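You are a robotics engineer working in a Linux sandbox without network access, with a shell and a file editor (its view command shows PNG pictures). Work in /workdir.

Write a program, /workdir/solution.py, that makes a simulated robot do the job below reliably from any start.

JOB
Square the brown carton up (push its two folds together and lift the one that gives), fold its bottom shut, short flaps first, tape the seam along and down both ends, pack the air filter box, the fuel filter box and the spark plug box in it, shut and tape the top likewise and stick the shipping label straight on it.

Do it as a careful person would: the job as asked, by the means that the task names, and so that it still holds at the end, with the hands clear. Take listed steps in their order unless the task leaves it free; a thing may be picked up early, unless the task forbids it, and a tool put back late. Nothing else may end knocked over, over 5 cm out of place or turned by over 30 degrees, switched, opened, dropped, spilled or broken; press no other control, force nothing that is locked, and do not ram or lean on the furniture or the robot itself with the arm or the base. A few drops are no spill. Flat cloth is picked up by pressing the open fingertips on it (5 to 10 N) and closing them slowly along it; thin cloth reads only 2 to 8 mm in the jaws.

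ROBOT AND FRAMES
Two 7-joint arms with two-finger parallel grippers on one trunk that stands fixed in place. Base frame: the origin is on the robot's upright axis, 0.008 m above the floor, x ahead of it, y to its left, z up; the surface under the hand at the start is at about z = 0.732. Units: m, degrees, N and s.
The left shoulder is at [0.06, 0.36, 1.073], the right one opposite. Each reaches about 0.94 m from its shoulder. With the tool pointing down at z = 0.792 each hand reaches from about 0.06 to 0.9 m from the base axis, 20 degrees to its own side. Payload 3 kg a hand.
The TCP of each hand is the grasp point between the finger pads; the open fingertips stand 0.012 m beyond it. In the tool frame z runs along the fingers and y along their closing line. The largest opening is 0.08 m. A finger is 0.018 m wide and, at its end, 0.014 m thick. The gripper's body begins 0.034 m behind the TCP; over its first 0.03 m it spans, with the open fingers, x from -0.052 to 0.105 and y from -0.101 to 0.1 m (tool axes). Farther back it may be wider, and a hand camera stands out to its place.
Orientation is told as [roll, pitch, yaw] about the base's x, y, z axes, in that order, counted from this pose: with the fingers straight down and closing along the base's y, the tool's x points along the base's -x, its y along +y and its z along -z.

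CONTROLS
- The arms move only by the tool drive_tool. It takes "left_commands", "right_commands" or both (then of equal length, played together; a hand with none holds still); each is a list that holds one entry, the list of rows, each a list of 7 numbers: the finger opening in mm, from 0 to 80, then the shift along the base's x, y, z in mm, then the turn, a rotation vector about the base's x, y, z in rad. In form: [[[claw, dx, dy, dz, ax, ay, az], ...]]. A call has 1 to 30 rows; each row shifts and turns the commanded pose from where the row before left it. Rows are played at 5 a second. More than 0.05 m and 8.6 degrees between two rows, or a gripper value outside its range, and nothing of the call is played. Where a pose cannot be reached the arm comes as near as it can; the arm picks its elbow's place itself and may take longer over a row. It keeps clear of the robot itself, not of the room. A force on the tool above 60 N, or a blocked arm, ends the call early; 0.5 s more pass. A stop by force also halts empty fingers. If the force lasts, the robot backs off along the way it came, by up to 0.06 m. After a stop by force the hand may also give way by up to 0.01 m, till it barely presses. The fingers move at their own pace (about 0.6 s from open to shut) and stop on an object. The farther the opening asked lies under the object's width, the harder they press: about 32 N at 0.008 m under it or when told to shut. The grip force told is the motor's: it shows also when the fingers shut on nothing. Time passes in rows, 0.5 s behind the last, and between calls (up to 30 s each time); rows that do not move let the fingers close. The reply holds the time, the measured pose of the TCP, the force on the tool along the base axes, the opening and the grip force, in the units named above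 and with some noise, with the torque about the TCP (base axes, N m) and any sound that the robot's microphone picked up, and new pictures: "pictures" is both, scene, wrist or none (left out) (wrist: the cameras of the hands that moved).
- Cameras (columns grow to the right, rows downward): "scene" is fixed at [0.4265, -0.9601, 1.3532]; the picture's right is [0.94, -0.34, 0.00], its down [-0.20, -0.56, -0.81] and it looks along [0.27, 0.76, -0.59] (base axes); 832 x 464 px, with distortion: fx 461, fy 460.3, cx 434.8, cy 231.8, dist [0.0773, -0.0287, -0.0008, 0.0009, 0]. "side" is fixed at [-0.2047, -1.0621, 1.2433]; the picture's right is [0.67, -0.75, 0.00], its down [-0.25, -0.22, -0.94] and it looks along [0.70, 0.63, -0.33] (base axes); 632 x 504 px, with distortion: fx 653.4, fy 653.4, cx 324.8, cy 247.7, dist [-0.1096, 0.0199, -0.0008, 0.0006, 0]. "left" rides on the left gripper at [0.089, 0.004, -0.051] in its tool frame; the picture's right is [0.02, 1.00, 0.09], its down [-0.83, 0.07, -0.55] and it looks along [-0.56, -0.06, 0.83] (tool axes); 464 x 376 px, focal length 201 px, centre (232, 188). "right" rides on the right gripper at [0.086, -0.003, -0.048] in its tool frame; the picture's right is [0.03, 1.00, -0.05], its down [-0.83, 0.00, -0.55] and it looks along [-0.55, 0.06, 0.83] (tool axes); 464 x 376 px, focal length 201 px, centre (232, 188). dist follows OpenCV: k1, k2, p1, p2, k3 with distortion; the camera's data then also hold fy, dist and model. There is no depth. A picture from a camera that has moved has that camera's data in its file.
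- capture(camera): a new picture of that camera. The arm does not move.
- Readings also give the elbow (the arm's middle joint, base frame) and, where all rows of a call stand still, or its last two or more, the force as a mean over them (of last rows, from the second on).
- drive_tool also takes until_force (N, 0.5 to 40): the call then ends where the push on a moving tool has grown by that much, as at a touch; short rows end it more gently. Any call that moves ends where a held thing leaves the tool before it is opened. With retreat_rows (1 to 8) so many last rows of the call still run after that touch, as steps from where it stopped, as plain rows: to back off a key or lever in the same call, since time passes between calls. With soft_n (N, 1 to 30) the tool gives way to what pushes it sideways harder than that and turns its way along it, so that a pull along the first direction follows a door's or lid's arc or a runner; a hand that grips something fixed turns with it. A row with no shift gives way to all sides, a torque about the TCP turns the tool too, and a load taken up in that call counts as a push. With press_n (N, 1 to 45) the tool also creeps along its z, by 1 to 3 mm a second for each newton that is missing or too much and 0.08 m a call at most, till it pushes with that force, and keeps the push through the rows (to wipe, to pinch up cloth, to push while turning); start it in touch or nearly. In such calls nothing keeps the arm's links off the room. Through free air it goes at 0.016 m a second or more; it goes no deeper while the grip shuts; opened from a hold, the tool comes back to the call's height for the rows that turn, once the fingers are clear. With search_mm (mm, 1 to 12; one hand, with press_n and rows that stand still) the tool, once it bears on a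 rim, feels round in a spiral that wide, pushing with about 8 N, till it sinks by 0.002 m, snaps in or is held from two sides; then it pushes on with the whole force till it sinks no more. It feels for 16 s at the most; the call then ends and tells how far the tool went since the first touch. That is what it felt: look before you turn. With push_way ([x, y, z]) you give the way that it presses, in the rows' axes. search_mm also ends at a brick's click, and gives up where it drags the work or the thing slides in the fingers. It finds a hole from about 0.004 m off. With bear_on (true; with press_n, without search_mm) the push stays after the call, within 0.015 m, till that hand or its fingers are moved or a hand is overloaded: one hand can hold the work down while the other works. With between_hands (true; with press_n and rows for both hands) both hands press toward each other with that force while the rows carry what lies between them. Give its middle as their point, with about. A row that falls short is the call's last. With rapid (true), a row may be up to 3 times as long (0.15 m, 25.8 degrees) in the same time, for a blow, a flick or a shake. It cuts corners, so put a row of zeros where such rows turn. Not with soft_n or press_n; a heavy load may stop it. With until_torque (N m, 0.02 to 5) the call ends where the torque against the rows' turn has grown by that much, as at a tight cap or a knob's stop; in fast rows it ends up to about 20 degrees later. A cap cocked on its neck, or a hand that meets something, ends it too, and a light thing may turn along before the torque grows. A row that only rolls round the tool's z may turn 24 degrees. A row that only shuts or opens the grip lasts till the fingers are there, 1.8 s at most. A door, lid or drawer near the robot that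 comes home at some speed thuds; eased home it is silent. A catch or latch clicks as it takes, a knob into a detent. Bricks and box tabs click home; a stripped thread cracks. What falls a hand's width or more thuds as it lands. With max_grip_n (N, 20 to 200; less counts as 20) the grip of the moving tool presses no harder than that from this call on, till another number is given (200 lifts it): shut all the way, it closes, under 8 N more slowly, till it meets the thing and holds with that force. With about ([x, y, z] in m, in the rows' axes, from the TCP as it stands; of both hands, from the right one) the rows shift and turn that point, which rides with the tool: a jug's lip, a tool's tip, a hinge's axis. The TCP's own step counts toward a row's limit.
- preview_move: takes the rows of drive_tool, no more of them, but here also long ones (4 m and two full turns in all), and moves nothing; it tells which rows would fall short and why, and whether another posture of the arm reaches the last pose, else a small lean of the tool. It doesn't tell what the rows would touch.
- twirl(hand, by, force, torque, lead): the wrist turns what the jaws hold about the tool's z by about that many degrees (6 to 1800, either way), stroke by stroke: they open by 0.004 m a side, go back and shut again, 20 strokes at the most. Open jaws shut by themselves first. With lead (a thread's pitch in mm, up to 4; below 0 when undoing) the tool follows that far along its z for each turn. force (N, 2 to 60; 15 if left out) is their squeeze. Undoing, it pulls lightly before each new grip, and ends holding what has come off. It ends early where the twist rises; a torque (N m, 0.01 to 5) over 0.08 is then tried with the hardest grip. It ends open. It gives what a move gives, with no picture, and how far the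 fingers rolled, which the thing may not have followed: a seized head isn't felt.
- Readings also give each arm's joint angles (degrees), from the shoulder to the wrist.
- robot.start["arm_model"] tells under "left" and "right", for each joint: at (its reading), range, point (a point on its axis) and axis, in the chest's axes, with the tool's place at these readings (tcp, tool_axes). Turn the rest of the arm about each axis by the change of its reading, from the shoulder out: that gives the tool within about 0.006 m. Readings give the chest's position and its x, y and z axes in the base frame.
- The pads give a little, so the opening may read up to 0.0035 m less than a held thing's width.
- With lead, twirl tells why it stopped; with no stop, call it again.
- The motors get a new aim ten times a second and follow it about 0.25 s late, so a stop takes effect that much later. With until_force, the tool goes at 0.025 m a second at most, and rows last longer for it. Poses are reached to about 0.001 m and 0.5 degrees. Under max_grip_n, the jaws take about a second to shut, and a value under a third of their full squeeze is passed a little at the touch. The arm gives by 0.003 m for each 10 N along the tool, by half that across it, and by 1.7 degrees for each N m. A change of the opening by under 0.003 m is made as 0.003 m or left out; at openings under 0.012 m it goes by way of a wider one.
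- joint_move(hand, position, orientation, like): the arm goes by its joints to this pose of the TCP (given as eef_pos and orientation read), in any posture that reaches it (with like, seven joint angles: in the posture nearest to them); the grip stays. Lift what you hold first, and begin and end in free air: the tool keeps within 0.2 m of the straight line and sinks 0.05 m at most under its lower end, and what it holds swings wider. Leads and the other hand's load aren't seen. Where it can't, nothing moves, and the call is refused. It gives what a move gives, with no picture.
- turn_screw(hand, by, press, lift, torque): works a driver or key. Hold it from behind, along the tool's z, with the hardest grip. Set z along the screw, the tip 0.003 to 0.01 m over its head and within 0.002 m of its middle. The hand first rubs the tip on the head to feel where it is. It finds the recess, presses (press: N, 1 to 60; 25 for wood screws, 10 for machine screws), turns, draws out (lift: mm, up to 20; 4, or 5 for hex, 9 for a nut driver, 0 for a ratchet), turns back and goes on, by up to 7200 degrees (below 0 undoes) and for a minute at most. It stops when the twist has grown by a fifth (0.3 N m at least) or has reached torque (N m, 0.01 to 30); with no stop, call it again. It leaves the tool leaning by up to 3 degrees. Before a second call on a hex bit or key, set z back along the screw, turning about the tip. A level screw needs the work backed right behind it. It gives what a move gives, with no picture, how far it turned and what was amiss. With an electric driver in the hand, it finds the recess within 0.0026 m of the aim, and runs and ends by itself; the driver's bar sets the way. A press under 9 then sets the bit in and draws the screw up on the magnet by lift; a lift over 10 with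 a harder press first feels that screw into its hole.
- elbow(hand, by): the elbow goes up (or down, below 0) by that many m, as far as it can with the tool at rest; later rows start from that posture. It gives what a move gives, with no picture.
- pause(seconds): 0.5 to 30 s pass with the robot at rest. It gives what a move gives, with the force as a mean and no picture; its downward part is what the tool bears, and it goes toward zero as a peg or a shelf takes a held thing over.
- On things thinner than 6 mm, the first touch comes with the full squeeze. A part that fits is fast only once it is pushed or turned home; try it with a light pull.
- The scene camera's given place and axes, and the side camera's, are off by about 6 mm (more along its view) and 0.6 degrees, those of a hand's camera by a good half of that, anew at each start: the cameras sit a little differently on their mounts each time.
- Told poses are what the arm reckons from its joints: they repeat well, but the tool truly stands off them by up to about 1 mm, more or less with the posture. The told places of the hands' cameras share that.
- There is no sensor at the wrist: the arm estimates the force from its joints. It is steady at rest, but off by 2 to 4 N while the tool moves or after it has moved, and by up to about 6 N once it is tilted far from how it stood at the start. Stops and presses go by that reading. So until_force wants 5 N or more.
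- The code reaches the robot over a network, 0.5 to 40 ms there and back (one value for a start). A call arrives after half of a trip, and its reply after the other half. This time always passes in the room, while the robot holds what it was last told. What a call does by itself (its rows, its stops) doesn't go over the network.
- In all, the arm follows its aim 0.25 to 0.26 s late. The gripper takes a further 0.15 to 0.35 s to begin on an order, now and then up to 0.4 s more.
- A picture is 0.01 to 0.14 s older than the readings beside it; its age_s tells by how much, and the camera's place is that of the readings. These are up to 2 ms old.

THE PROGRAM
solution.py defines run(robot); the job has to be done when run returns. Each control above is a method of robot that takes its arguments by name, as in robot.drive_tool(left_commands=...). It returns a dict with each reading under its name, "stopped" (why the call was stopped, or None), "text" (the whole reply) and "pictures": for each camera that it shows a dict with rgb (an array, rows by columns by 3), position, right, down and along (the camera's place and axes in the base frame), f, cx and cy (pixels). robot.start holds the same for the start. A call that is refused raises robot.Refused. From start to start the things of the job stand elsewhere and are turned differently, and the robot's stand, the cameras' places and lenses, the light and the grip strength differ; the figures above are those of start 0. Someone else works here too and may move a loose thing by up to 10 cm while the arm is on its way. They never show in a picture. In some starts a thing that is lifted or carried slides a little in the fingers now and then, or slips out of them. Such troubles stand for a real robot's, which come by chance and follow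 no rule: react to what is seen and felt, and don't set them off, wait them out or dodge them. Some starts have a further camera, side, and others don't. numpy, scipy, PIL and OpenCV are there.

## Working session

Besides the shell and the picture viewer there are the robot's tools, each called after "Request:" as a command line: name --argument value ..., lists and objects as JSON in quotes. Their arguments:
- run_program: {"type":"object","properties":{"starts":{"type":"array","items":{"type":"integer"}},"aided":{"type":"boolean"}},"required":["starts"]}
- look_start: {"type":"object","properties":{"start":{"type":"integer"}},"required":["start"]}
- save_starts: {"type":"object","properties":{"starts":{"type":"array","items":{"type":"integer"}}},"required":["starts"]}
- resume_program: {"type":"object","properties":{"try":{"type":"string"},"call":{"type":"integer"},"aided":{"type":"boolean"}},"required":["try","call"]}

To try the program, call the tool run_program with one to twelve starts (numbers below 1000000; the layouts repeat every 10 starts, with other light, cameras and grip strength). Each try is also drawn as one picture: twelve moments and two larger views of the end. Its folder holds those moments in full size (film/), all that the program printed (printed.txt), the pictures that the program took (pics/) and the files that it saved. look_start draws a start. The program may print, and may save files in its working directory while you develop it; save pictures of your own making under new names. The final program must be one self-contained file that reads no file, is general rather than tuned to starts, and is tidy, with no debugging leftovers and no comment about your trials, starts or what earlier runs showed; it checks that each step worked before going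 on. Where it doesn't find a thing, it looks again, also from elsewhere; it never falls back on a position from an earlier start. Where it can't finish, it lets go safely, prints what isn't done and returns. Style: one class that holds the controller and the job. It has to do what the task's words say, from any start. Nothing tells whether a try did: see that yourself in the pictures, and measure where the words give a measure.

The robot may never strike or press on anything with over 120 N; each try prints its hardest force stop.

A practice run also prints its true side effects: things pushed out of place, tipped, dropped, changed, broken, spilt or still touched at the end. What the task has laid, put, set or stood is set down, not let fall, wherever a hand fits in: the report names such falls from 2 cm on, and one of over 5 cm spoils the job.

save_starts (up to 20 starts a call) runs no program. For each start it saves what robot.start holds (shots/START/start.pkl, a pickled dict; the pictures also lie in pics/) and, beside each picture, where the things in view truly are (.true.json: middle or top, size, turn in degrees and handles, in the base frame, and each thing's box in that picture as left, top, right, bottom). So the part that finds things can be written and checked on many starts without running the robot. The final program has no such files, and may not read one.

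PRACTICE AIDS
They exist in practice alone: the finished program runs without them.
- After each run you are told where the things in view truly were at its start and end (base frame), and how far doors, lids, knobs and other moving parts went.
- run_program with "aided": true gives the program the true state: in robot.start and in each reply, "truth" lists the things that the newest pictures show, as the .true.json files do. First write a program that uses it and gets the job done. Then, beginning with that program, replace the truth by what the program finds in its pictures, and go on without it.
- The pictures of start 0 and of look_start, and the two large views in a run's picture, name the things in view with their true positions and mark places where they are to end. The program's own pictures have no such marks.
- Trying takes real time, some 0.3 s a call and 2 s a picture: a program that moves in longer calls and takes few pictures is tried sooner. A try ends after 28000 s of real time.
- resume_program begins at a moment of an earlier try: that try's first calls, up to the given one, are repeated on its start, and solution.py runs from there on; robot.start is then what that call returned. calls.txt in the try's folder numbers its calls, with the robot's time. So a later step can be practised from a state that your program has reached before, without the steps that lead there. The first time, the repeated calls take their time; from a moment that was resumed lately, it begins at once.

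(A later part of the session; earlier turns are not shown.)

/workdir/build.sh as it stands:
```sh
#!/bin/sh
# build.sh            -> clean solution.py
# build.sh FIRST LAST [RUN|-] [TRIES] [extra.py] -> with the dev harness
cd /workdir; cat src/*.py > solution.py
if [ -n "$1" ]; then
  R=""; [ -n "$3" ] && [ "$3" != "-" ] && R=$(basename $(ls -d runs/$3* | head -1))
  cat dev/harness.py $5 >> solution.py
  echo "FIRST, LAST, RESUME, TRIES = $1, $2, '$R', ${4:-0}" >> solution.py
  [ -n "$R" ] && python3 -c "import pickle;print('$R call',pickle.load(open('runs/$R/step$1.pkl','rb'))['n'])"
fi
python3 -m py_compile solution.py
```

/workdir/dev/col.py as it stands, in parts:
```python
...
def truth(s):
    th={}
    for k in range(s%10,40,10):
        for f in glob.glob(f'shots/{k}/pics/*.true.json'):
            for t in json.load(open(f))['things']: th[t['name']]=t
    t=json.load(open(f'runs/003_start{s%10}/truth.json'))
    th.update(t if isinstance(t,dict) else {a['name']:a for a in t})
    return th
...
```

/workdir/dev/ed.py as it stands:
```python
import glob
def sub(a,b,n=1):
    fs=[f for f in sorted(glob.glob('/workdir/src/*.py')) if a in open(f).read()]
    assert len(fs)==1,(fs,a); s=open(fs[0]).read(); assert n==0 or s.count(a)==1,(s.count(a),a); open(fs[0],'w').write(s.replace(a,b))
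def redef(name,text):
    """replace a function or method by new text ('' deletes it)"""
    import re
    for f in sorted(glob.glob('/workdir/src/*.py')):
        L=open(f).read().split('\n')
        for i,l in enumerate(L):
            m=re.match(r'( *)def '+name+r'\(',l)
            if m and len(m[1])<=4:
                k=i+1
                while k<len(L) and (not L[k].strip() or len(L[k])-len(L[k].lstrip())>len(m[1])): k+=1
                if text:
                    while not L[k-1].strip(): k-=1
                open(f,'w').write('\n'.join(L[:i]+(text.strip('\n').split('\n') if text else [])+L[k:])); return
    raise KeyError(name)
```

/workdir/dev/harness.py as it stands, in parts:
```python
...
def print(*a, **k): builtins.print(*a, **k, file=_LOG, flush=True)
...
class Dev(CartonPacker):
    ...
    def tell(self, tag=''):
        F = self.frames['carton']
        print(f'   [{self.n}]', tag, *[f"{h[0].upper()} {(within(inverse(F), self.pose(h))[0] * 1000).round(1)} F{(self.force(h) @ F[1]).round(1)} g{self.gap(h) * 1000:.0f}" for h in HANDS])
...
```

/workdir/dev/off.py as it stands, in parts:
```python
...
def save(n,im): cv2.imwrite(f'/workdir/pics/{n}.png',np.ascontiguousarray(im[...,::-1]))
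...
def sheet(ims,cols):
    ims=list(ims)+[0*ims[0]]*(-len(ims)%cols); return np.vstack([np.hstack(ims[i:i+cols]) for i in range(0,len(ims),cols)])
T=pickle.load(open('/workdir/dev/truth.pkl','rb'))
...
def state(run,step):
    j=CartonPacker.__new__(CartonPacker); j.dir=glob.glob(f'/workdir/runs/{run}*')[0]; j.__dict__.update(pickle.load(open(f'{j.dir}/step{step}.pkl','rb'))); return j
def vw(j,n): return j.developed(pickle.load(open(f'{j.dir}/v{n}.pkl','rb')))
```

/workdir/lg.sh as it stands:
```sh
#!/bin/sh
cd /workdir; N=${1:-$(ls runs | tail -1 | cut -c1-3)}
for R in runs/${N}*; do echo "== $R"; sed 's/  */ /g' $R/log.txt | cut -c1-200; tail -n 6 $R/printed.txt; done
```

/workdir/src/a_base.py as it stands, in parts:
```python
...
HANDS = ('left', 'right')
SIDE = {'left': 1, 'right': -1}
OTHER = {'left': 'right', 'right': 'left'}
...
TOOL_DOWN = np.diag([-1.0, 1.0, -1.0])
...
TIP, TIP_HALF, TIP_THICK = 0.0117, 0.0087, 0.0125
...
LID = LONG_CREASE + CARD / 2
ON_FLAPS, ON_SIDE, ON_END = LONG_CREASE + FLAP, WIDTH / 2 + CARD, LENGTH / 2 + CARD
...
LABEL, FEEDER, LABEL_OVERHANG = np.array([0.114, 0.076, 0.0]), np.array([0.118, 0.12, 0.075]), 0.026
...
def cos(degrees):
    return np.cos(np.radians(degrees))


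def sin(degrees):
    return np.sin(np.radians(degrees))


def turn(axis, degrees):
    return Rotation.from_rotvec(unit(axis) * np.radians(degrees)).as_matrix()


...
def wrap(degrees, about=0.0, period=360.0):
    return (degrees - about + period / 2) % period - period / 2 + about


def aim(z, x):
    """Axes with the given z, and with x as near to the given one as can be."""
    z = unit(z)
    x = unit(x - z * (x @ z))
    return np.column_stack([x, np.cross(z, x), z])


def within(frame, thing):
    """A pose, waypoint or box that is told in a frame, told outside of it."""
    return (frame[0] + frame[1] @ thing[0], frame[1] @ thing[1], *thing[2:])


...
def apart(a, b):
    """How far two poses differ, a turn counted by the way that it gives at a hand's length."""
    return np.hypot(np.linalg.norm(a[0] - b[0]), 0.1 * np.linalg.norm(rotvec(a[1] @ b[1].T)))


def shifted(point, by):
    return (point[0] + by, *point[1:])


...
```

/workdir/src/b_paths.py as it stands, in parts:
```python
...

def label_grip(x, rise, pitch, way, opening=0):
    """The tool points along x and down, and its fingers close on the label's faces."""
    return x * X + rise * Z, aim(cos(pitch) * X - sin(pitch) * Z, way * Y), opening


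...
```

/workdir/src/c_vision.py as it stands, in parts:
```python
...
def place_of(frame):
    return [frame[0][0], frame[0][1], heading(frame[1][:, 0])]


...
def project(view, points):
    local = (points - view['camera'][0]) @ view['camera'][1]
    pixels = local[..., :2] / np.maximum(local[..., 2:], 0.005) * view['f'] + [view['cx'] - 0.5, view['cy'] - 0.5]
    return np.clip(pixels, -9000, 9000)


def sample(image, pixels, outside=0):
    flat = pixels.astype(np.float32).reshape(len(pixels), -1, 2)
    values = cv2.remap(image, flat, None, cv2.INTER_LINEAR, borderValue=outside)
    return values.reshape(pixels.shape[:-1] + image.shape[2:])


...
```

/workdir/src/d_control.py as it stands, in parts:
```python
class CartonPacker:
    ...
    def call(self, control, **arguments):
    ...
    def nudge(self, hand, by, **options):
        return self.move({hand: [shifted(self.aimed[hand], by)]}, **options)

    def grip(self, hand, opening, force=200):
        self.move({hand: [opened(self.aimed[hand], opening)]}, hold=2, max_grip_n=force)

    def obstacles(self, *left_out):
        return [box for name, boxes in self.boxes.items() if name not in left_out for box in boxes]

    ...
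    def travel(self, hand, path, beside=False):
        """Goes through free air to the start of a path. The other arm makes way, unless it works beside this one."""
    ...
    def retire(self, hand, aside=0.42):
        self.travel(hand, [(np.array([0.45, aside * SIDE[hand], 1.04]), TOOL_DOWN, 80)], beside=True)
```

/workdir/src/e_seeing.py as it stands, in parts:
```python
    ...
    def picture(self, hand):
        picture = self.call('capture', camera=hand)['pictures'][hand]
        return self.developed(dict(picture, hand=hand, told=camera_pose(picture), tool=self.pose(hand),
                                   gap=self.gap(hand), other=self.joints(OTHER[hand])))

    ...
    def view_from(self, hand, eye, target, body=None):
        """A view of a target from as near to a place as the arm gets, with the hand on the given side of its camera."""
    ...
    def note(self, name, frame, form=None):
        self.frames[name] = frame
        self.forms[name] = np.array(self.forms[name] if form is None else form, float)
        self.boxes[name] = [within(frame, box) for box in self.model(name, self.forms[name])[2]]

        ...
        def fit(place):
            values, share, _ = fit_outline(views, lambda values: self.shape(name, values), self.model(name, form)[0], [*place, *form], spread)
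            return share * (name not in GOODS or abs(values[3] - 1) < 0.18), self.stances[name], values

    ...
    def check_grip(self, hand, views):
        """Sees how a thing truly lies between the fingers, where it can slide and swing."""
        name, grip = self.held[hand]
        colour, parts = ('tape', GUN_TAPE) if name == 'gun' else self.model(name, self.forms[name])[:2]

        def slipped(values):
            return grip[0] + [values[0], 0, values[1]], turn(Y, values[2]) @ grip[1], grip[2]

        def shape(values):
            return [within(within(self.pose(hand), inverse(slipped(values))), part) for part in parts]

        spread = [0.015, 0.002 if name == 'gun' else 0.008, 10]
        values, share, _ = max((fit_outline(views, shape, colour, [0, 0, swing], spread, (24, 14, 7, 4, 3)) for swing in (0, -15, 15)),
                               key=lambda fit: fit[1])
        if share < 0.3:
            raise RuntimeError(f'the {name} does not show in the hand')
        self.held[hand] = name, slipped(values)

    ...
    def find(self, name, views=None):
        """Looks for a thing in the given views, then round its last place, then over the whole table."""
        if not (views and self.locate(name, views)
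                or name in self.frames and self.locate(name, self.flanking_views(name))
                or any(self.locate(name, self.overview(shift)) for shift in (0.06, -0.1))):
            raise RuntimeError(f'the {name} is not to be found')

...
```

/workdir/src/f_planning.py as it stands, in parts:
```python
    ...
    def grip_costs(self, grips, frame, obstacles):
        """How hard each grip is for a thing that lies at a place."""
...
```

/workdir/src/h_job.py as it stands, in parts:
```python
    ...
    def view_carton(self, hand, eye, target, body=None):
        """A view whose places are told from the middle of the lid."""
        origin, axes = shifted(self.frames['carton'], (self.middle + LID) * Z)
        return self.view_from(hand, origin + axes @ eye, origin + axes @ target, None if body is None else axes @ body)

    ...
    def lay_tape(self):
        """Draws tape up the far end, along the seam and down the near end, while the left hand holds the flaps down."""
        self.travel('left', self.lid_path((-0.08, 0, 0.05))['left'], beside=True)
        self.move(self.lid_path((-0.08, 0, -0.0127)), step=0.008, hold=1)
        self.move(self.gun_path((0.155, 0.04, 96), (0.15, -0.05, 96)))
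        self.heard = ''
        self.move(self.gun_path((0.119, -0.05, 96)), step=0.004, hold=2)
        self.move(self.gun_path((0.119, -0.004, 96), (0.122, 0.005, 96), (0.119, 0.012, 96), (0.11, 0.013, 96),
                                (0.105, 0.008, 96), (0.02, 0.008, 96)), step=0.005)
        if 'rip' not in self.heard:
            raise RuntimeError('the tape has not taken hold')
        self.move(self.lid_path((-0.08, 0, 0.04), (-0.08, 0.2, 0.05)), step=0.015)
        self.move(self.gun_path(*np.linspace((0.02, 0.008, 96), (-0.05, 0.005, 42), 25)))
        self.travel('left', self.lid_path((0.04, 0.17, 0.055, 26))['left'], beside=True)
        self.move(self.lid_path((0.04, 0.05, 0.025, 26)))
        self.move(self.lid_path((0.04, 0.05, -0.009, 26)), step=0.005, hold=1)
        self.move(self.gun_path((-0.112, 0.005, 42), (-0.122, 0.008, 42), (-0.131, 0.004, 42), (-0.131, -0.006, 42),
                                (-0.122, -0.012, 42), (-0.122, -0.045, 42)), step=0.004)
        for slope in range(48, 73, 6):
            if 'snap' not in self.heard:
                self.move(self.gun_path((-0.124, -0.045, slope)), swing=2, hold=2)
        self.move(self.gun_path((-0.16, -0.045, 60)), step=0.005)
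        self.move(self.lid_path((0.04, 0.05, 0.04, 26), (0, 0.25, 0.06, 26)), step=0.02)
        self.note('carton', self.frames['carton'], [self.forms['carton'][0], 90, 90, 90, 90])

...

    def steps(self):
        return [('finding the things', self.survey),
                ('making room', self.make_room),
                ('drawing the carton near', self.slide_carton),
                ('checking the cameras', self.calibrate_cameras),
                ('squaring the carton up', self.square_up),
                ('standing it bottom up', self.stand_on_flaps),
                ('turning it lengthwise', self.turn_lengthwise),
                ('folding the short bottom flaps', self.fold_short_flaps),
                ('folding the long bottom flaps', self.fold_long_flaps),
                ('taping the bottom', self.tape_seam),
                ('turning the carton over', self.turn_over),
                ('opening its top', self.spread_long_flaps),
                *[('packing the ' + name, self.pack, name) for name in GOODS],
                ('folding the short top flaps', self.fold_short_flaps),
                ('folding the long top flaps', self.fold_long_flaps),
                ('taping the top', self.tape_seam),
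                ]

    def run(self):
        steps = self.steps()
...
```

```bash
cd /workdir && cat > /tmp/e.py <<'EOF'
exec(open('/workdir/dev/ed.py').read())
sub("key=lambda fit: fit[1])","key=lambda fit: fit[1] - abs(fit[0][2]) / 100)")
EOF
python3 /tmp/e.py
./build.sh 15 17 058 2; cat dev/e25.py dev/e27.py
```

```text
058_start16 call 396
def lab(b, n):
    b.snap('scene', n + 's'); b.snap('left', n + 'l'); L = b.truth['shipping label']; o = b.last
    print(n, {k: v for k, v in L.items() if k not in ('box', 'name')}, 'F', o['left_ft_force'], o['left_eef_pos'], o['left_finger_gap'], [k for k in b.truth if 'label' in k])
def run(robot):
    b = Bot(robot); restore(b, '038_start16', 128); zt = 0.746
    b.snap('scene'); L = b.truth['shipping label']; c = np.array(L['centre']); G = rot(Z, L['yaw']); d = G[:, 1] * np.sign(G[0, 1]); s = np.cross(Z, d)
    a = np.radians(35); R = frame(d * np.cos(a) - Z * np.sin(a), s); P = c - 0.052 * d + 0.002 * Z
    jmq(b, 'left', P - 0.03 * d + 0.1 * Z, R, (P, R)); b.show()
    b.go(left=(P - 0.03 * d + 0.04 * Z, R, 30)); lab(b, 'a')
    b.go(left=(P - 0.03 * d, R, 30), step=0.01); lab(b, 'b')
    b.go(left=(P, R, 30), step=0.005); lab(b, 'c')
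    b.go(left=(P, R, 0), hold=2); lab(b, 'd')
    mark(b, 'pinched', P=P, R=R, d=d)
    b.go(left=(P + 0.02 * Z, R, 0), step=0.005, hold=2); lab(b, 'e')
    b.go(left=(P + 0.05 * Z, R, 0), step=0.005, hold=2); lab(b, 'f')
    b.go(left=(P + 0.13 * Z, R, 0), step=0.005, hold=2); lab(b, 'g')
    mark(b, 'lifted')
def lab(b, n):
    b.snap('scene', n + 's'); b.snap('left', n + 'l'); L = b.truth['shipping label']; o = b.last
    print(n, {k: v for k, v in L.items() if k not in ('box', 'name', 'size')}, 'F', o['left_ft_force'], o['left_eef_pos'], o['left_finger_gap'], o['right_ft_force'])
def run(robot):
    b = Bot(robot); restore(b, '041_start16', 151); zt = 0.746
    C, R, th = carton_frame(b); d = R[:, 0]; s = np.cross(Z, d); H = C + 0.0522 * Z + 0.025 * s; print(H)
    def T(p, x, z, g=0): a = np.radians(p); return H + x * d + z * Z, frame(d * np.cos(a) - Z * np.sin(a), s), g
    def Pr(x, z, l=25, g=30): a = np.radians(l); R = frame(-d * np.sin(a) * 0 + s * np.sin(a) - Z * np.cos(a), s); return H + x * d + z * Z - R @ [-0.0087, 0, 0.0117], R, g
    def P2(x, z, g=30): return H + x * d + (z + 0.0117) * Z, frame(-Z, d), g
    b.go(left=(b.cmd['left'][0] + 0.12 * Z, None)); b.go(right=([0.55, -0.4, 1.0], None))
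    b.go(left=T(40, -0.025, 0.12))
    b.go(left=[T(40, -0.025, 0.085), T(40, -0.044, 0.06), T(40, -0.054, 0.04)], step=0.005); lab(b, 'a')
    jmq(b, 'right', P2(0.04, 0.05)[0] - 0.15 * s, P2(0, 0)[1], P2(0.04, 0)); b.go(right=P2(0.04, 0.03)); b.go(right=P2(0.04, -0.005), step=0.004, hold=1); lab(b, 'b'); b.show()
    mark(b, 'held')
    b.go(left=T(40, -0.054, 0.04, 16), hold=2); lab(b, 'c')
    for k in range(1, 9):
        b.go(left=T(40, -0.054 - 0.003 * k, 0.04, 16), step=0.002, hold=2); print(k, b.F('left'), b.F('right'), b.pose('left')[0])
    lab(b, 'd')
    b.go(left=T(40, -0.12, 0.05, 16), step=0.004); lab(b, 'e')
    mark(b, 'off')
    b.go(left=T(40, -0.18, 0.09, 80))
    b.go(right=P2(0.04, 0.02), step=0.004); lab(b, 'f')
    for x in (0, -0.04):
        b.go(right=[P2(x, 0.03), P2(x, -0.005)], step=0.004, hold=2); b.go(right=P2(x, 0.03), step=0.004); lab(b, 'g' if x == 0 else 'h')
    b.go(right=P2(0, 0.13)); carton_frame(b); b.snap('right', 'z')
```

Request:
resume_program --try "058_start16" --call 396 --aided true

```text
start 16: the program ran to its end; ended at 1160 s after 129 calls; force stops 0; side effects: spark plug box was dropped, not set down; spark plug box was let fall 18 cm into its place; picture: runs/059_start16/film.png
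truly, at the start (base frame, m): brown carton middle [0.703, -0.138, 0.747], turned -86.0 degrees; air filter box middle [0.68, 0.252, 0.765], turned 167.0 degrees; brown carton inside top [0.658, -0.141, 0.824], turned -86.0 degrees; fuel filter box middle [0.796, 0.106, 0.765], turned 158.0 degrees; spark plug box middle [0.667, 0.14, 0.759], turned 64.0 degrees; shipping label middle [0.857, 0.215, 0.821], turned -112.0 degrees; brown carton back bottom flap middle [0.625, -0.294, 0.756], turned to 0.0 degrees (shut 90.0, open 0.0); brown carton right bottom flap middle [0.632, -0.328, 0.75], turned to -0.0 degrees (shut 90.0, open 0.0); brown carton back wall middle [0.714, -0.287, 0.756], turned to 178.0 degrees (shut 90.0, open 0.0); brown carton right wall middle [0.716, -0.322, 0.75], turned to 2.0 degrees (shut 90.0, open 0.0); brown carton front bottom flap middle [0.614, -0.144, 0.747], turned to 0.0 degrees (shut 90.0, open 0.0); brown carton left bottom flap middle [0.616, -0.109, 0.754], turned to 0.0 degrees (shut 90.0, open 0.0); brown carton back top flap middle [0.802, -0.281, 0.756], turned to 0.0 degrees (shut 90.0, open 0.0); brown carton left wall middle [0.7, -0.103, 0.754], turned to 2.0 degrees (shut 90.0, open 0.0); brown carton right top flap middle [0.801, -0.316, 0.75], turned to -0.0 degrees (shut 90.0, open 0.0); label feeder middle [0.881, 0.205, 0.783], turned -112.0 degrees
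truly, at the end (base frame, m): brown carton middle [0.629, -0.211, 0.798], turned 167.0 degrees; air filter box middle [0.646, -0.136, 0.769], turned -102.0 degrees; fuel filter box middle [0.648, -0.138, 0.808], turned -101.0 degrees; spark plug box middle [0.759, 0.339, 0.759], turned 64.0 degrees; shipping label middle [0.857, 0.215, 0.821], turned -112.0 degrees; brown carton left top flap middle [0.716, -0.153, 0.844], turned to 91.2 degrees (shut 90.0, open 0.0); brown carton right top flap middle [0.572, -0.118, 0.842], turned to 94.2 degrees (shut 90.0, open 0.0); brown carton front top flap middle [0.637, -0.174, 0.848], turned to 90.3 degrees (shut 90.0, open 0.0); brown carton back top flap middle [0.65, -0.097, 0.848], turned to 90.4 degrees (shut 90.0, open 0.0); brown carton left wall middle [0.753, -0.16, 0.798], turned to 88.3 degrees (shut 90.0, open 0.0); brown carton right wall middle [0.535, -0.111, 0.798], turned to 88.3 degrees (shut 90.0, open 0.0); brown carton back wall middle [0.659, -0.06, 0.798], turned to 91.7 degrees (shut 90.0, open 0.0); leaflet middle [1.058, -0.298, 0.878], turned -87.0 degrees; label feeder middle [0.881, 0.205, 0.783], turned -112.0 degrees
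truly, parts that move: brown carton back bottom flap turns from 90 (shut) to 0 (open) degrees: 0 at the start, 0 to 90.3 on the way, 90 at the end; brown carton right bottom flap turns from 90 (shut) to 0 (open) degrees: -0 at the start, -0 to 91 on the way, 89.8 at the end; brown carton back wall turns from 90 (shut) to 0 (open) degrees: 178 at the start, 91.7 to 178 on the way, 91.7 at the end; brown carton right wall turns from 90 (shut) to 0 (open) degrees: 2 at the start, 2 to 88.3 on the way, 88.3 at the end; brown carton front bottom flap turns from 90 (shut) to 0 (open) degrees: 0 at the start, 0 to 90.4 on the way, 90 at the end; brown carton left bottom flap turns from 90 (shut) to 0 (open) degrees: 0 at the start, 0 to 93 on the way, 92.8 at the end; brown carton back top flap turns from 90 (shut) to 0 (open) degrees: 0 at the start, -51.3 to 90.4 on the way, 90.4 at the end; brown carton left wall turns from 90 (shut) to 0 (open) degrees: 2 at the start, 2 to 88.3 on the way, 88.3 at the end
```

```bash
cd /workdir && ./lg.sh
```

```text
== runs/059_start16
STEP 15 folding the short top flaps (call 396, t 831, cpu 0)
 [412] carton v[410, 412] [0.85] [ 0.644 -0.134 -12.487] [ 91.9 -52.1 94.3 -51.4 90. ] true th 88.3 at [-0.2 -0.5 51.5] yaw -0.2 tilt 0.1 flaps [-51, 89, -51, 94]
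STEP 16 folding the long top flaps (call 412, t 897, cpu 1)
 [421] carton v[419, 421] [0.76, 0.77] [ 0.642 -0.134 -12.683] [92.2 58.1 90.5 55.3 90. ] true th 88.3 at [ 0.8 -0.2 51.5] yaw -0.1 tilt 0.0 flaps [53, 89, 53, 94]
STEP 17 taping the top (call 421, t 943, cpu 2)
 [427] gun v[425, 427] [0.92] [ 0.67 -0.677 22.502] [] true at [ 0.5 -0.6 28.6] yaw 0.5
 [429] gun v[429] [0.91] [ 0.671 -0.677 23.17 ] [] true at [-0.1 -0.4 28.6] yaw -0.2
 [439] carton v[437, 439] [0.85] [ 0.642 -0.135 -12.704] [91.5 55. 90.6 55.3 90. ] true th 88.3 at [ 0.5 0.2 51.6] yaw -0.0 tilt 0.0 flaps [53, 89, 53, 94]
 [441] grip v[441] [0.88, 0.88, 0.89] [-0.2 0. 0.4] 0.1
 [457] drive_tool F15 ['heard: snap']
 [467] gun v[467] [0.93] [ 0.67 -0.676 22.203] [] true at [-0.2 -0.5 28.6] yaw -0.2
 [471] carton v[469, 471] [0.86] [ 0.643 -0.135 -12.856] [91.4 92.2 90. 92.6 90. ] true th 88.3 at [ 0.3 0.5 51.5] yaw 0.1 tilt 0.0 flaps [90, 91, 90, 94]
tape_seam: the tape does not lie as it should
 [473] drive_tool F3 ['right hand out of reach, approached as far as the arm can: row 3 (row 3: the arm is stretched; short by 0.012 m and 0.0 degrees)']
 [479] gun v[477, 479] [0.9] [ 0.67 -0.676 21.634] [] true at [ 0.1 -0.5 28.6] yaw 0.4
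 [481] gun v[481] [0.9] [ 0.67 -0.675 22.314] [] true at [-0.6 -0.6 28.6] yaw -0.3
 [491] carton v[489, 491] [0.94] [ 0.643 -0.134 -12.561] [91.2 89.2 91. 98. 90. ] true th 88.3 at [ 0.2 -0.3 51.6] yaw -0.2 tilt 0.0 flaps [90, 91, 90, 94]
 [493] grip v[493] [0.91, 0.9, 0.91] [0.1 0. 0. ] 0.1
 [509] drive_tool F14 ['heard: snap']
 [519] gun v[519] [0.91] [ 0.669 -0.677 21.794] [] true at [-0.6 -0.3 28.6] yaw 0.2
 [523] carton v[521, 523] [0.87] [ 0.644 -0.135 -12.668] [91.5 92.3 90. 92.2 90. ] true th 88.3 at [ 0.3 0. 51.5] yaw -0.1 tilt 0.0 flaps [90, 91, 90, 94]
tape_seam: the tape does not lie as it should
 [525] drive_tool F3 ['right hand out of reach, approached as far as the arm can: row 3 (row 3: the arm is stretched; short by 0.008 m and 0.0 degrees)']
RuntimeError: the tape does not lie as it should
```

```bash
cd /workdir && cat > /tmp/g.py <<'EOF'
exec(open('/workdir/dev/off.py').read())
j=state('059',17); V=[vw(j,469),vw(j,471)]
F=shifted(j.frames['carton'],(j.middle+LID)*Z)
for v,e in zip(V,(-1,1)):
    line=np.array([(e*ON_END,0,-d) for d in (0.05,0.04,0.03,0.02,0.012)]+[(e*x,0,0) for x in np.arange(0.1,-0.11,-0.02)])
    P=F[0]+(line[:,None]+np.array([-0.04,-0.01,0.01,0.04])[:,None]*Y)@F[1].T; px=project(v,P)
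    w=sample(v['tones'],px)[...,0]; w[sample(v['free'],px)<0.99]=np.nan
    print(w.T.round(2))
save('o',sheet([v['rgb'] for v in V],2))
EOF
python3 /tmp/g.py
```

```text
[[0.56 0.59 0.57 0.59 0.57 0.6  0.6  0.59 0.6  0.62 0.6  0.6  0.59 0.6  0.6  0.46]
 [1.16 0.59 0.58 0.58 0.56 1.33 1.23 1.17 1.14 1.27 1.3  1.32 1.28 1.28 1.22 1.17]
 [1.1  0.58 0.57 0.59 0.55 1.31 1.22 1.15 1.18 1.28 1.29 1.3  1.25 1.21 1.18 1.12]
 [0.56 0.57 0.57 0.55 0.55 0.61 0.59 0.6  0.6  0.62 0.62 0.61 0.62 0.61 0.61 0.36]]
[[0.63 0.66 0.72 0.7  0.69 0.6  0.59 0.61 0.6  0.6  0.6  0.58 0.58 0.56 0.59 0.53]
 [1.31 1.14 1.17 1.24 1.2  1.09 1.16 1.22 1.22 1.19 1.2  1.05 0.9  0.85 0.82 0.8 ]
 [1.38 1.15 1.22 1.26 1.25 0.93 1.16 1.25 1.28 1.22 1.17 1.06 0.9  0.79 0.74 0.74]
 [0.63 0.71 0.65 0.7  0.64 0.61 0.6  0.59 0.59 0.61 0.59 0.58 0.59 0.59 0.6  0.51]]
```

View /workdir/pics/o.png

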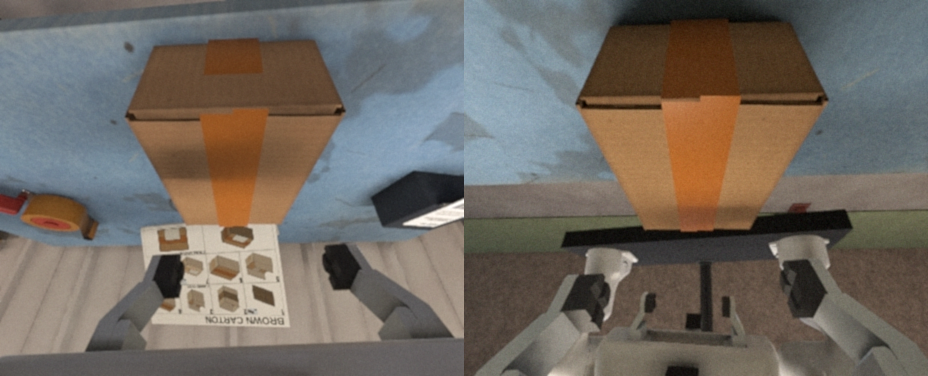

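```bash
cd /workdir && cat > /tmp/e.py <<'EOF'
exec(open('/workdir/dev/ed.py').read())
sub("(-0.122, -0.012, 42), (-0.122, -0.045, 42)), step","(-0.1185, -0.01, 42), (-0.1185, -0.048, 42)), step")
sub("(-0.124, -0.045, slope)","(-0.121, -0.048, slope)")
redef('label_grip','''
def label_grip(x, rise, pitch, opening, way):
    """The tool points along x and down, and its fingers close on the label's faces."""
    return x * X + rise * Z, aim(cos(pitch) * X - sin(pitch) * Z, way * Y), opening


def peeling_path(way):
    """In the label's frame: one finger goes under its free end, and it is lifted off its feeder."""
    edge = -LABEL[0] / 2
    return [label_grip(edge + x, FEEDER[2] + rise, 32, opening, way)
            for x, rise, opening in ((-0.03, 0.08, 46), (-0.02, 0.02, 46), (0.01, 0.02, 46), (0.01, 0.02, 0), (0.015, 0.06, 0), (0.015, 0.13, 0))]


def laying_path(way):
    """From the label's place on the lid: its hanging end comes down first and is laid flat."""
    return [label_grip(x, rise, 40, 0, way) for x, rise in ((-0.018, 0.13), (-0.018, 0.08), (-0.037, 0.055), (-0.047, 0.035))]


def pinning(hand, rise):
    """From the label's place on the lid: the shut fingertips on its far end."""
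    return 0.04 * X + (TIP + 0.003 + rise) * Z, turn(X, -20 * SIDE[hand]) @ aim(-Z, X), 0
''')
sub('''    def steps(self):''','''    def label_place(self):
        return within(self.frames['carton'], (0.025 * Y + 2 * LID * Z, np.eye(3)))

    def peel_label(self):
        """Takes the label off its feeder. Returns the hand, and the side that its camera is on."""
        def cost(choice):
            hand, way = choice
            return max(self.grip_costs([(hand, point, 0) for point in path], frame, self.obstacles(name)).max() for name, frame, path in (
                ('label', self.frames['label'], peeling_path(way)), ('carton', self.label_place(), laying_path(way))))

        for _ in range(4):
            planned = self.frames['label']
            hand, way = min(itertools.product(HANDS, (1, -1)), key=cost)
            top = planned[0] + FEEDER[2] * Z
            views = [self.view_from(hand, top + 0.2 * Z - 0.08 * X, top)]
            self.find('label', views)
            self.travel(hand, [within(self.frames['label'], point) for point in peeling_path(way)])
            planned = self.frames['label']
            self.find('label', [self.picture(hand)])
            if apart(planned, self.frames['label']) < 0.008:
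                break
        path = [within(self.frames['label'], point) for point in peeling_path(way)]
        if self.move({hand: path[:3]}, until_force=10):
            raise RuntimeError('the fingers met the feeder')
        self.grip(hand, 0, 20)
        self.move({hand: path[3:]}, step=0.006)
        return hand, way

    def stick_label(self):
        self.find('carton')
        hand, way = self.peel_label()
        other = OTHER[hand]
        self.hanging = hand
        self.travel(hand, [within(self.label_place(), point) for point in laying_path(way)])
        self.find('carton', [self.view_carton(other, (0, -0.22 * SIDE[hand], 0.2), 0 * X)])
        path = [within(self.label_place(), point) for point in laying_path(way)]
        pins = [within(self.label_place(), pinning(other, rise)) for rise in (0.04, -0.005)]
        self.move({hand: path}, step=0.005)
        self.travel(other, [shifted(pins[0], 0.1 * SIDE[other] * Y), *pins], beside=True)
        self.move({other: pins[:1]})
        self.move({other: pins[1:]}, step=0.004, hold=1)
        self.grip(hand, 16)
        back = -self.frames['carton'][1] @ X
        self.nudge(hand, 0.06 * back, step=0.003)
        self.nudge(hand, 0.08 * back + 0.05 * Z, step=0.01)
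        self.move({other: pins[:1]}, step=0.005)

    def press_label(self):
        self.retire('left')
        place = self.label_place()
        presses = [within(place, (x * X + (TIP + rise) * Z, TOOL_DOWN, 36)) for x in (0.04, 0, -0.04) for rise in (0.04, -0.007, 0.02)]
        self.travel('right', presses)
        for i in range(0, len(presses), 3):
            self.move({'right': presses[i:i + 2]}, step=0.006, hold=3)
            self.move({'right': presses[i + 2:i + 3]}, step=0.006)
        self.view_carton('right', (0, -0.03, 0.24), 0 * X)

    def steps(self):''')
sub("""                ('taping the top', self.tape_seam),
""","""                ('taping the top', self.tape_seam),
                ('sticking the label on', self.stick_label),
                ('pressing the label down', self.press_label),
""")
EOF
python3 /tmp/e.py; cat > /tmp/x.py <<'EOF'
AT = 525
_move = Dev.move
def move(self, paths, **k):
    r = _move(self, paths, **k)
    if 'step' in k or 'max_grip_n' in k or 'until_force' in k:
        self.stale = True; p = self.call('capture', camera='scene')['pictures']['scene']; pickle.dump(p, open(f'p{self.n}.pkl', 'wb'))
        p = self.call('capture', camera='left')['pictures']['left']; pickle.dump(p, open(f'p{self.n}.pkl', 'wb'))
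        L = self.truth.get('shipping label', {}); F = self.label_place(); self.tell(L and f"{((np.array(L['centre']) - F[0]) @ F[1] * 1000).round()} yaw {wrap(L['yaw'] - place_of(F)[2], 0, 90):.0f} {L['size']} {L['tilt']}")
    return r
Dev.move = move
def patch(self, _p=Dev.patch): _p(self); self.note('carton', self.frames['carton'], [91.5, 90, 90, 90, 90])
Dev.patch = patch
EOF
cp runs/059_start16/step17.pkl runs/059_start16/step18.pkl; tail -1 runs/059_start16/calls.txt; ./build.sh 18 19 059 1 /tmp/x.py
```

```text
525 1160.2 s drive_tool
059_start16 call 421
```

Request:
resume_program --try "059_start16" --call 525 --aided true

```text
start 16: the program ran to its end; ended at 1308 s after 83 calls; force stops 0; side effects: spark plug box was dropped, not set down; spark plug box was let fall 18 cm into its place; picture: runs/060_start16/film.png
truly, at the start (base frame, m): brown carton middle [0.703, -0.138, 0.747], turned -86.0 degrees; air filter box middle [0.68, 0.252, 0.765], turned 167.0 degrees; brown carton inside top [0.658, -0.141, 0.824], turned -86.0 degrees; fuel filter box middle [0.796, 0.106, 0.765], turned 158.0 degrees; spark plug box middle [0.667, 0.14, 0.759], turned 64.0 degrees; shipping label middle [0.857, 0.215, 0.821], turned -112.0 degrees; brown carton back bottom flap middle [0.625, -0.294, 0.756], turned to 0.0 degrees (shut 90.0, open 0.0); brown carton right bottom flap middle [0.632, -0.328, 0.75], turned to -0.0 degrees (shut 90.0, open 0.0); brown carton back wall middle [0.714, -0.287, 0.756], turned to 178.0 degrees (shut 90.0, open 0.0); brown carton right wall middle [0.716, -0.322, 0.75], turned to 2.0 degrees (shut 90.0, open 0.0); brown carton front bottom flap middle [0.614, -0.144, 0.747], turned to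 0.0 degrees (shut 90.0, open 0.0); brown carton left bottom flap middle [0.616, -0.109, 0.754], turned to 0.0 degrees (shut 90.0, open 0.0); brown carton back top flap middle [0.802, -0.281, 0.756], turned to 0.0 degrees (shut 90.0, open 0.0); brown carton left wall middle [0.7, -0.103, 0.754], turned to 2.0 degrees (shut 90.0, open 0.0); brown carton right top flap middle [0.801, -0.316, 0.75], turned to -0.0 degrees (shut 90.0, open 0.0); label feeder middle [0.881, 0.205, 0.783], turned -112.0 degrees
truly, at the end (base frame, m): brown carton middle [0.631, -0.21, 0.798], turned 167.0 degrees; fuel filter box middle [0.649, -0.137, 0.808], turned -101.0 degrees; spark plug box middle [0.759, 0.339, 0.759], turned 64.0 degrees; shipping label middle [0.65, -0.101, 0.85], turned -91.0 degrees; brown carton front top flap middle [0.639, -0.173, 0.848], turned to 90.3 degrees (shut 90.0, open 0.0); brown carton right top flap middle [0.574, -0.118, 0.842], turned to 94.2 degrees (shut 90.0, open 0.0); brown carton back top flap middle [0.652, -0.097, 0.848], turned to 90.4 degrees (shut 90.0, open 0.0); brown carton left top flap middle [0.717, -0.152, 0.844], turned to 91.0 degrees (shut 90.0, open 0.0); brown carton right wall middle [0.536, -0.11, 0.798], turned to 88.3 degrees (shut 90.0, open 0.0); brown carton back wall middle [0.66, -0.06, 0.798], turned to 91.7 degrees (shut 90.0, open 0.0); brown carton left wall middle [0.755, -0.159, 0.798], turned to 88.3 degrees (shut 90.0, open 0.0)
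truly, parts that move: brown carton back bottom flap turns from 90 (shut) to 0 (open) degrees: 0 at the start, 0 to 90.3 on the way, 90 at the end; brown carton right bottom flap turns from 90 (shut) to 0 (open) degrees: -0 at the start, -0 to 90.8 on the way, 89.8 at the end; brown carton back wall turns from 90 (shut) to 0 (open) degrees: 178 at the start, 91.7 to 178 on the way, 91.7 at the end; brown carton right wall turns from 90 (shut) to 0 (open) degrees: 2 at the start, 2 to 88.3 on the way, 88.3 at the end; brown carton front bottom flap turns from 90 (shut) to 0 (open) degrees: 0 at the start, 0 to 90.4 on the way, 90 at the end; brown carton left bottom flap turns from 90 (shut) to 0 (open) degrees: 0 at the start, 0 to 92.9 on the way, 92.8 at the end; brown carton back top flap turns from 90 (shut) to 0 (open) degrees: 0 at the start, -51.2 to 90.4 on the way, 90.4 at the end; brown carton left wall turns from 90 (shut) to 0 (open) degrees: 2 at the start, 2 to 88.3 on the way, 88.3 at the end
```

```bash
cd /workdir; ./lg.sh
```

```text
== runs/060_start16
STEP 18 sticking the label on (call 525, t 1162, cpu 1)
 [529] carton v[527, 529] [0.97] [ 0.645 -0.135 -12.862] [92. 89.5 92. 99.1 90. ] true th 88.3 at [ 0.5 -0.7 51.6] yaw 0.1 tilt 0.0 flaps [90, 91, 90, 94]
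 [531] label v[531] [1.0] [ 0.858 0.215 -22.569] [] true at [-0.5 -0.3 74.5] yaw 0.6
 [534] label v[534] [1.0] [ 0.857 0.214 -22.499] [] true at [-0.2 1.5 74.5] yaw 0.5
 [537] [129. 363. -30.] yaw -9 [0.076, 0.114, 0.0] 0 L [ 83.2 394.4 95.2] F[-0.1 2.1 -0.3] g46 R [ -39.9 -142.9 292.8] F[ 0.1 0.1 -0.6] g80
 [540] [132. 363. -19.] yaw -10 [0.076, 0.114, 0.0] 3 L [ 82.3 394.6 95.5] F[-4.2 2. 0.7] g0 R [ -40. -142.9 292.9] F[ 0.1 0.1 -0.8] g80
 [543] [127. 364. 64.] yaw -10 [0.076, 0.114, 0.0] 44 L [ 88.2 393.5 204.6] F[ 0.3 3.1 -0.9] g0 R [ -40. -142.9 292.8] F[-0. 0.2 -0.6] g80
 [544] joint_move was refused: it found no way there; nothing moved
 [548] [17. 0. 89.] yaw -0 [0.076, 0.114, 0.0] 51 L [-17.1 24.4 233.4] F[-0.5 1.9 1.2] g0 R [-125.7 -321.4 293.5] F[-0. -1.1 -0.6] g80
 [548] joint_move was refused: it found no way there; nothing moved
 [552] [-311. 519. 134.] yaw -16 [0.076, 0.114, 0.0] 92 L [-312.4 496.7 292.2] F[2.5 0.1 0.7] g80 R [-125.7 -321.5 293.6] F[ 0.5 -1.6 -1.8] g80
 [554] carton v[554] [0.96] [ 0.645 -0.135 -12.632] [ 91.6 86.8 92. 108.6 90. ] true th 88.3 at [ 0.4 -0.2 51.6] yaw -0.1 tilt 0.0 flaps [90, 91, 90, 94]
 [561] [ 3. 7. 21.] yaw 12 [0.076, 0.114, 0.0] 18 L [-46.8 19.9 140.7] F[0.1 3. 1. ] g0 R [ 2. -116.6 299.9] F[ 0.1 -1.2 -1.8] g80
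 [567] [ 3. 7. 21.] yaw 12 [0.076, 0.114, 0.0] 20 L [-46.6 20.1 140.7] F[0.2 2.7 1.5] g0 R [ 40.3 25.1 119. ] F[-2. -3.9 8.6] g0
 [570] [ 0. 7. 17.] yaw 12 [0.076, 0.114, 0.0] 18 L [-46.8 20. 140.9] F[-0.7 2.5 1.5] g16 R [ 40.3 25.1 119. ] F[-2.1 -3.6 8.9] g0
 [573] [-3. 8. 1.] yaw 12 [0.076, 0.114, 0.0] 4 L [-106.7 20.3 140.9] F[ 1.4 1.5 -0.5] g16 R [ 40.3 25.1 118.9] F[-1.9 -3.8 9.2] g0
 [576] [-3. 8. 1.] yaw 12 [0.076, 0.114, 0.0] 4 L [-186.2 20.6 190.2] F[ 1.2 1.6 -0.7] g16 R [ 40.4 25.2 119. ] F[-1.2 -3.1 7.9] g0
 [579] [-3. 8. -1.] yaw 12 [0.076, 0.114, 0.0] 0 L [-186.2 20.8 190.5] F[ 0.6 1.7 -0.7] g16 R [ 40.9 24.5 159.6] F[ 0.2 -1.8 -2.7] g0
STEP 19 pressing the label down (call 579, t 1270, cpu 1)
 [587] [-3. 9. -1.] yaw 12 [0.076, 0.114, 0.0] 0 L [-311.7 499.3 293.9] F[ 1.5 1.8 -0.3] g80 R [ 40.9 25. 116.1] F[-3.7 -5. 13.7] g36
 [590] [-3. 8. -1.] yaw 12 [0.076, 0.114, 0.0] 0 L [-311.4 499.4 293.7] F[ 1.7 1.7 -0.2] g80 R [ 40.8 24.8 135.7] F[-0.6 -1.9 -2.3] g36
 [593] [-2. 10. -1.] yaw 12 [0.076, 0.114, 0.0] 0 L [-311.7 499.3 293.9] F[1.7 1.7 0.2] g80 R [ 1.1 24.8 116.2] F[-4.4 -3.7 13.1] g36
 [596] [-3. 9. -1.] yaw 12 [0.076, 0.114, 0.0] 0 L [-311.3 499.4 293.7] F[1.5 1.8 0.3] g80 R [ -0.3 24.8 135. ] F[-0. -0.3 -1.6] g36
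 [599] [-2. 10. -1.] yaw 12 [0.076, 0.114, 0.0] 0 L [-311.8 499.3 293.9] F[1.4 1.7 0.2] g80 R [-39.9 24.9 115.9] F[-5.3 -5.8 16. ] g36
 [602] [-2. 10. -1.] yaw 12 [0.076, 0.114, 0.0] 0 L [-311.3 499.4 293.7] F[1.3 1.8 0.2] g80 R [-40. 24.7 135.2] F[ 0.2 -0.2 -1.7] g36
END (call 606, t 1308, cpu 2)
```

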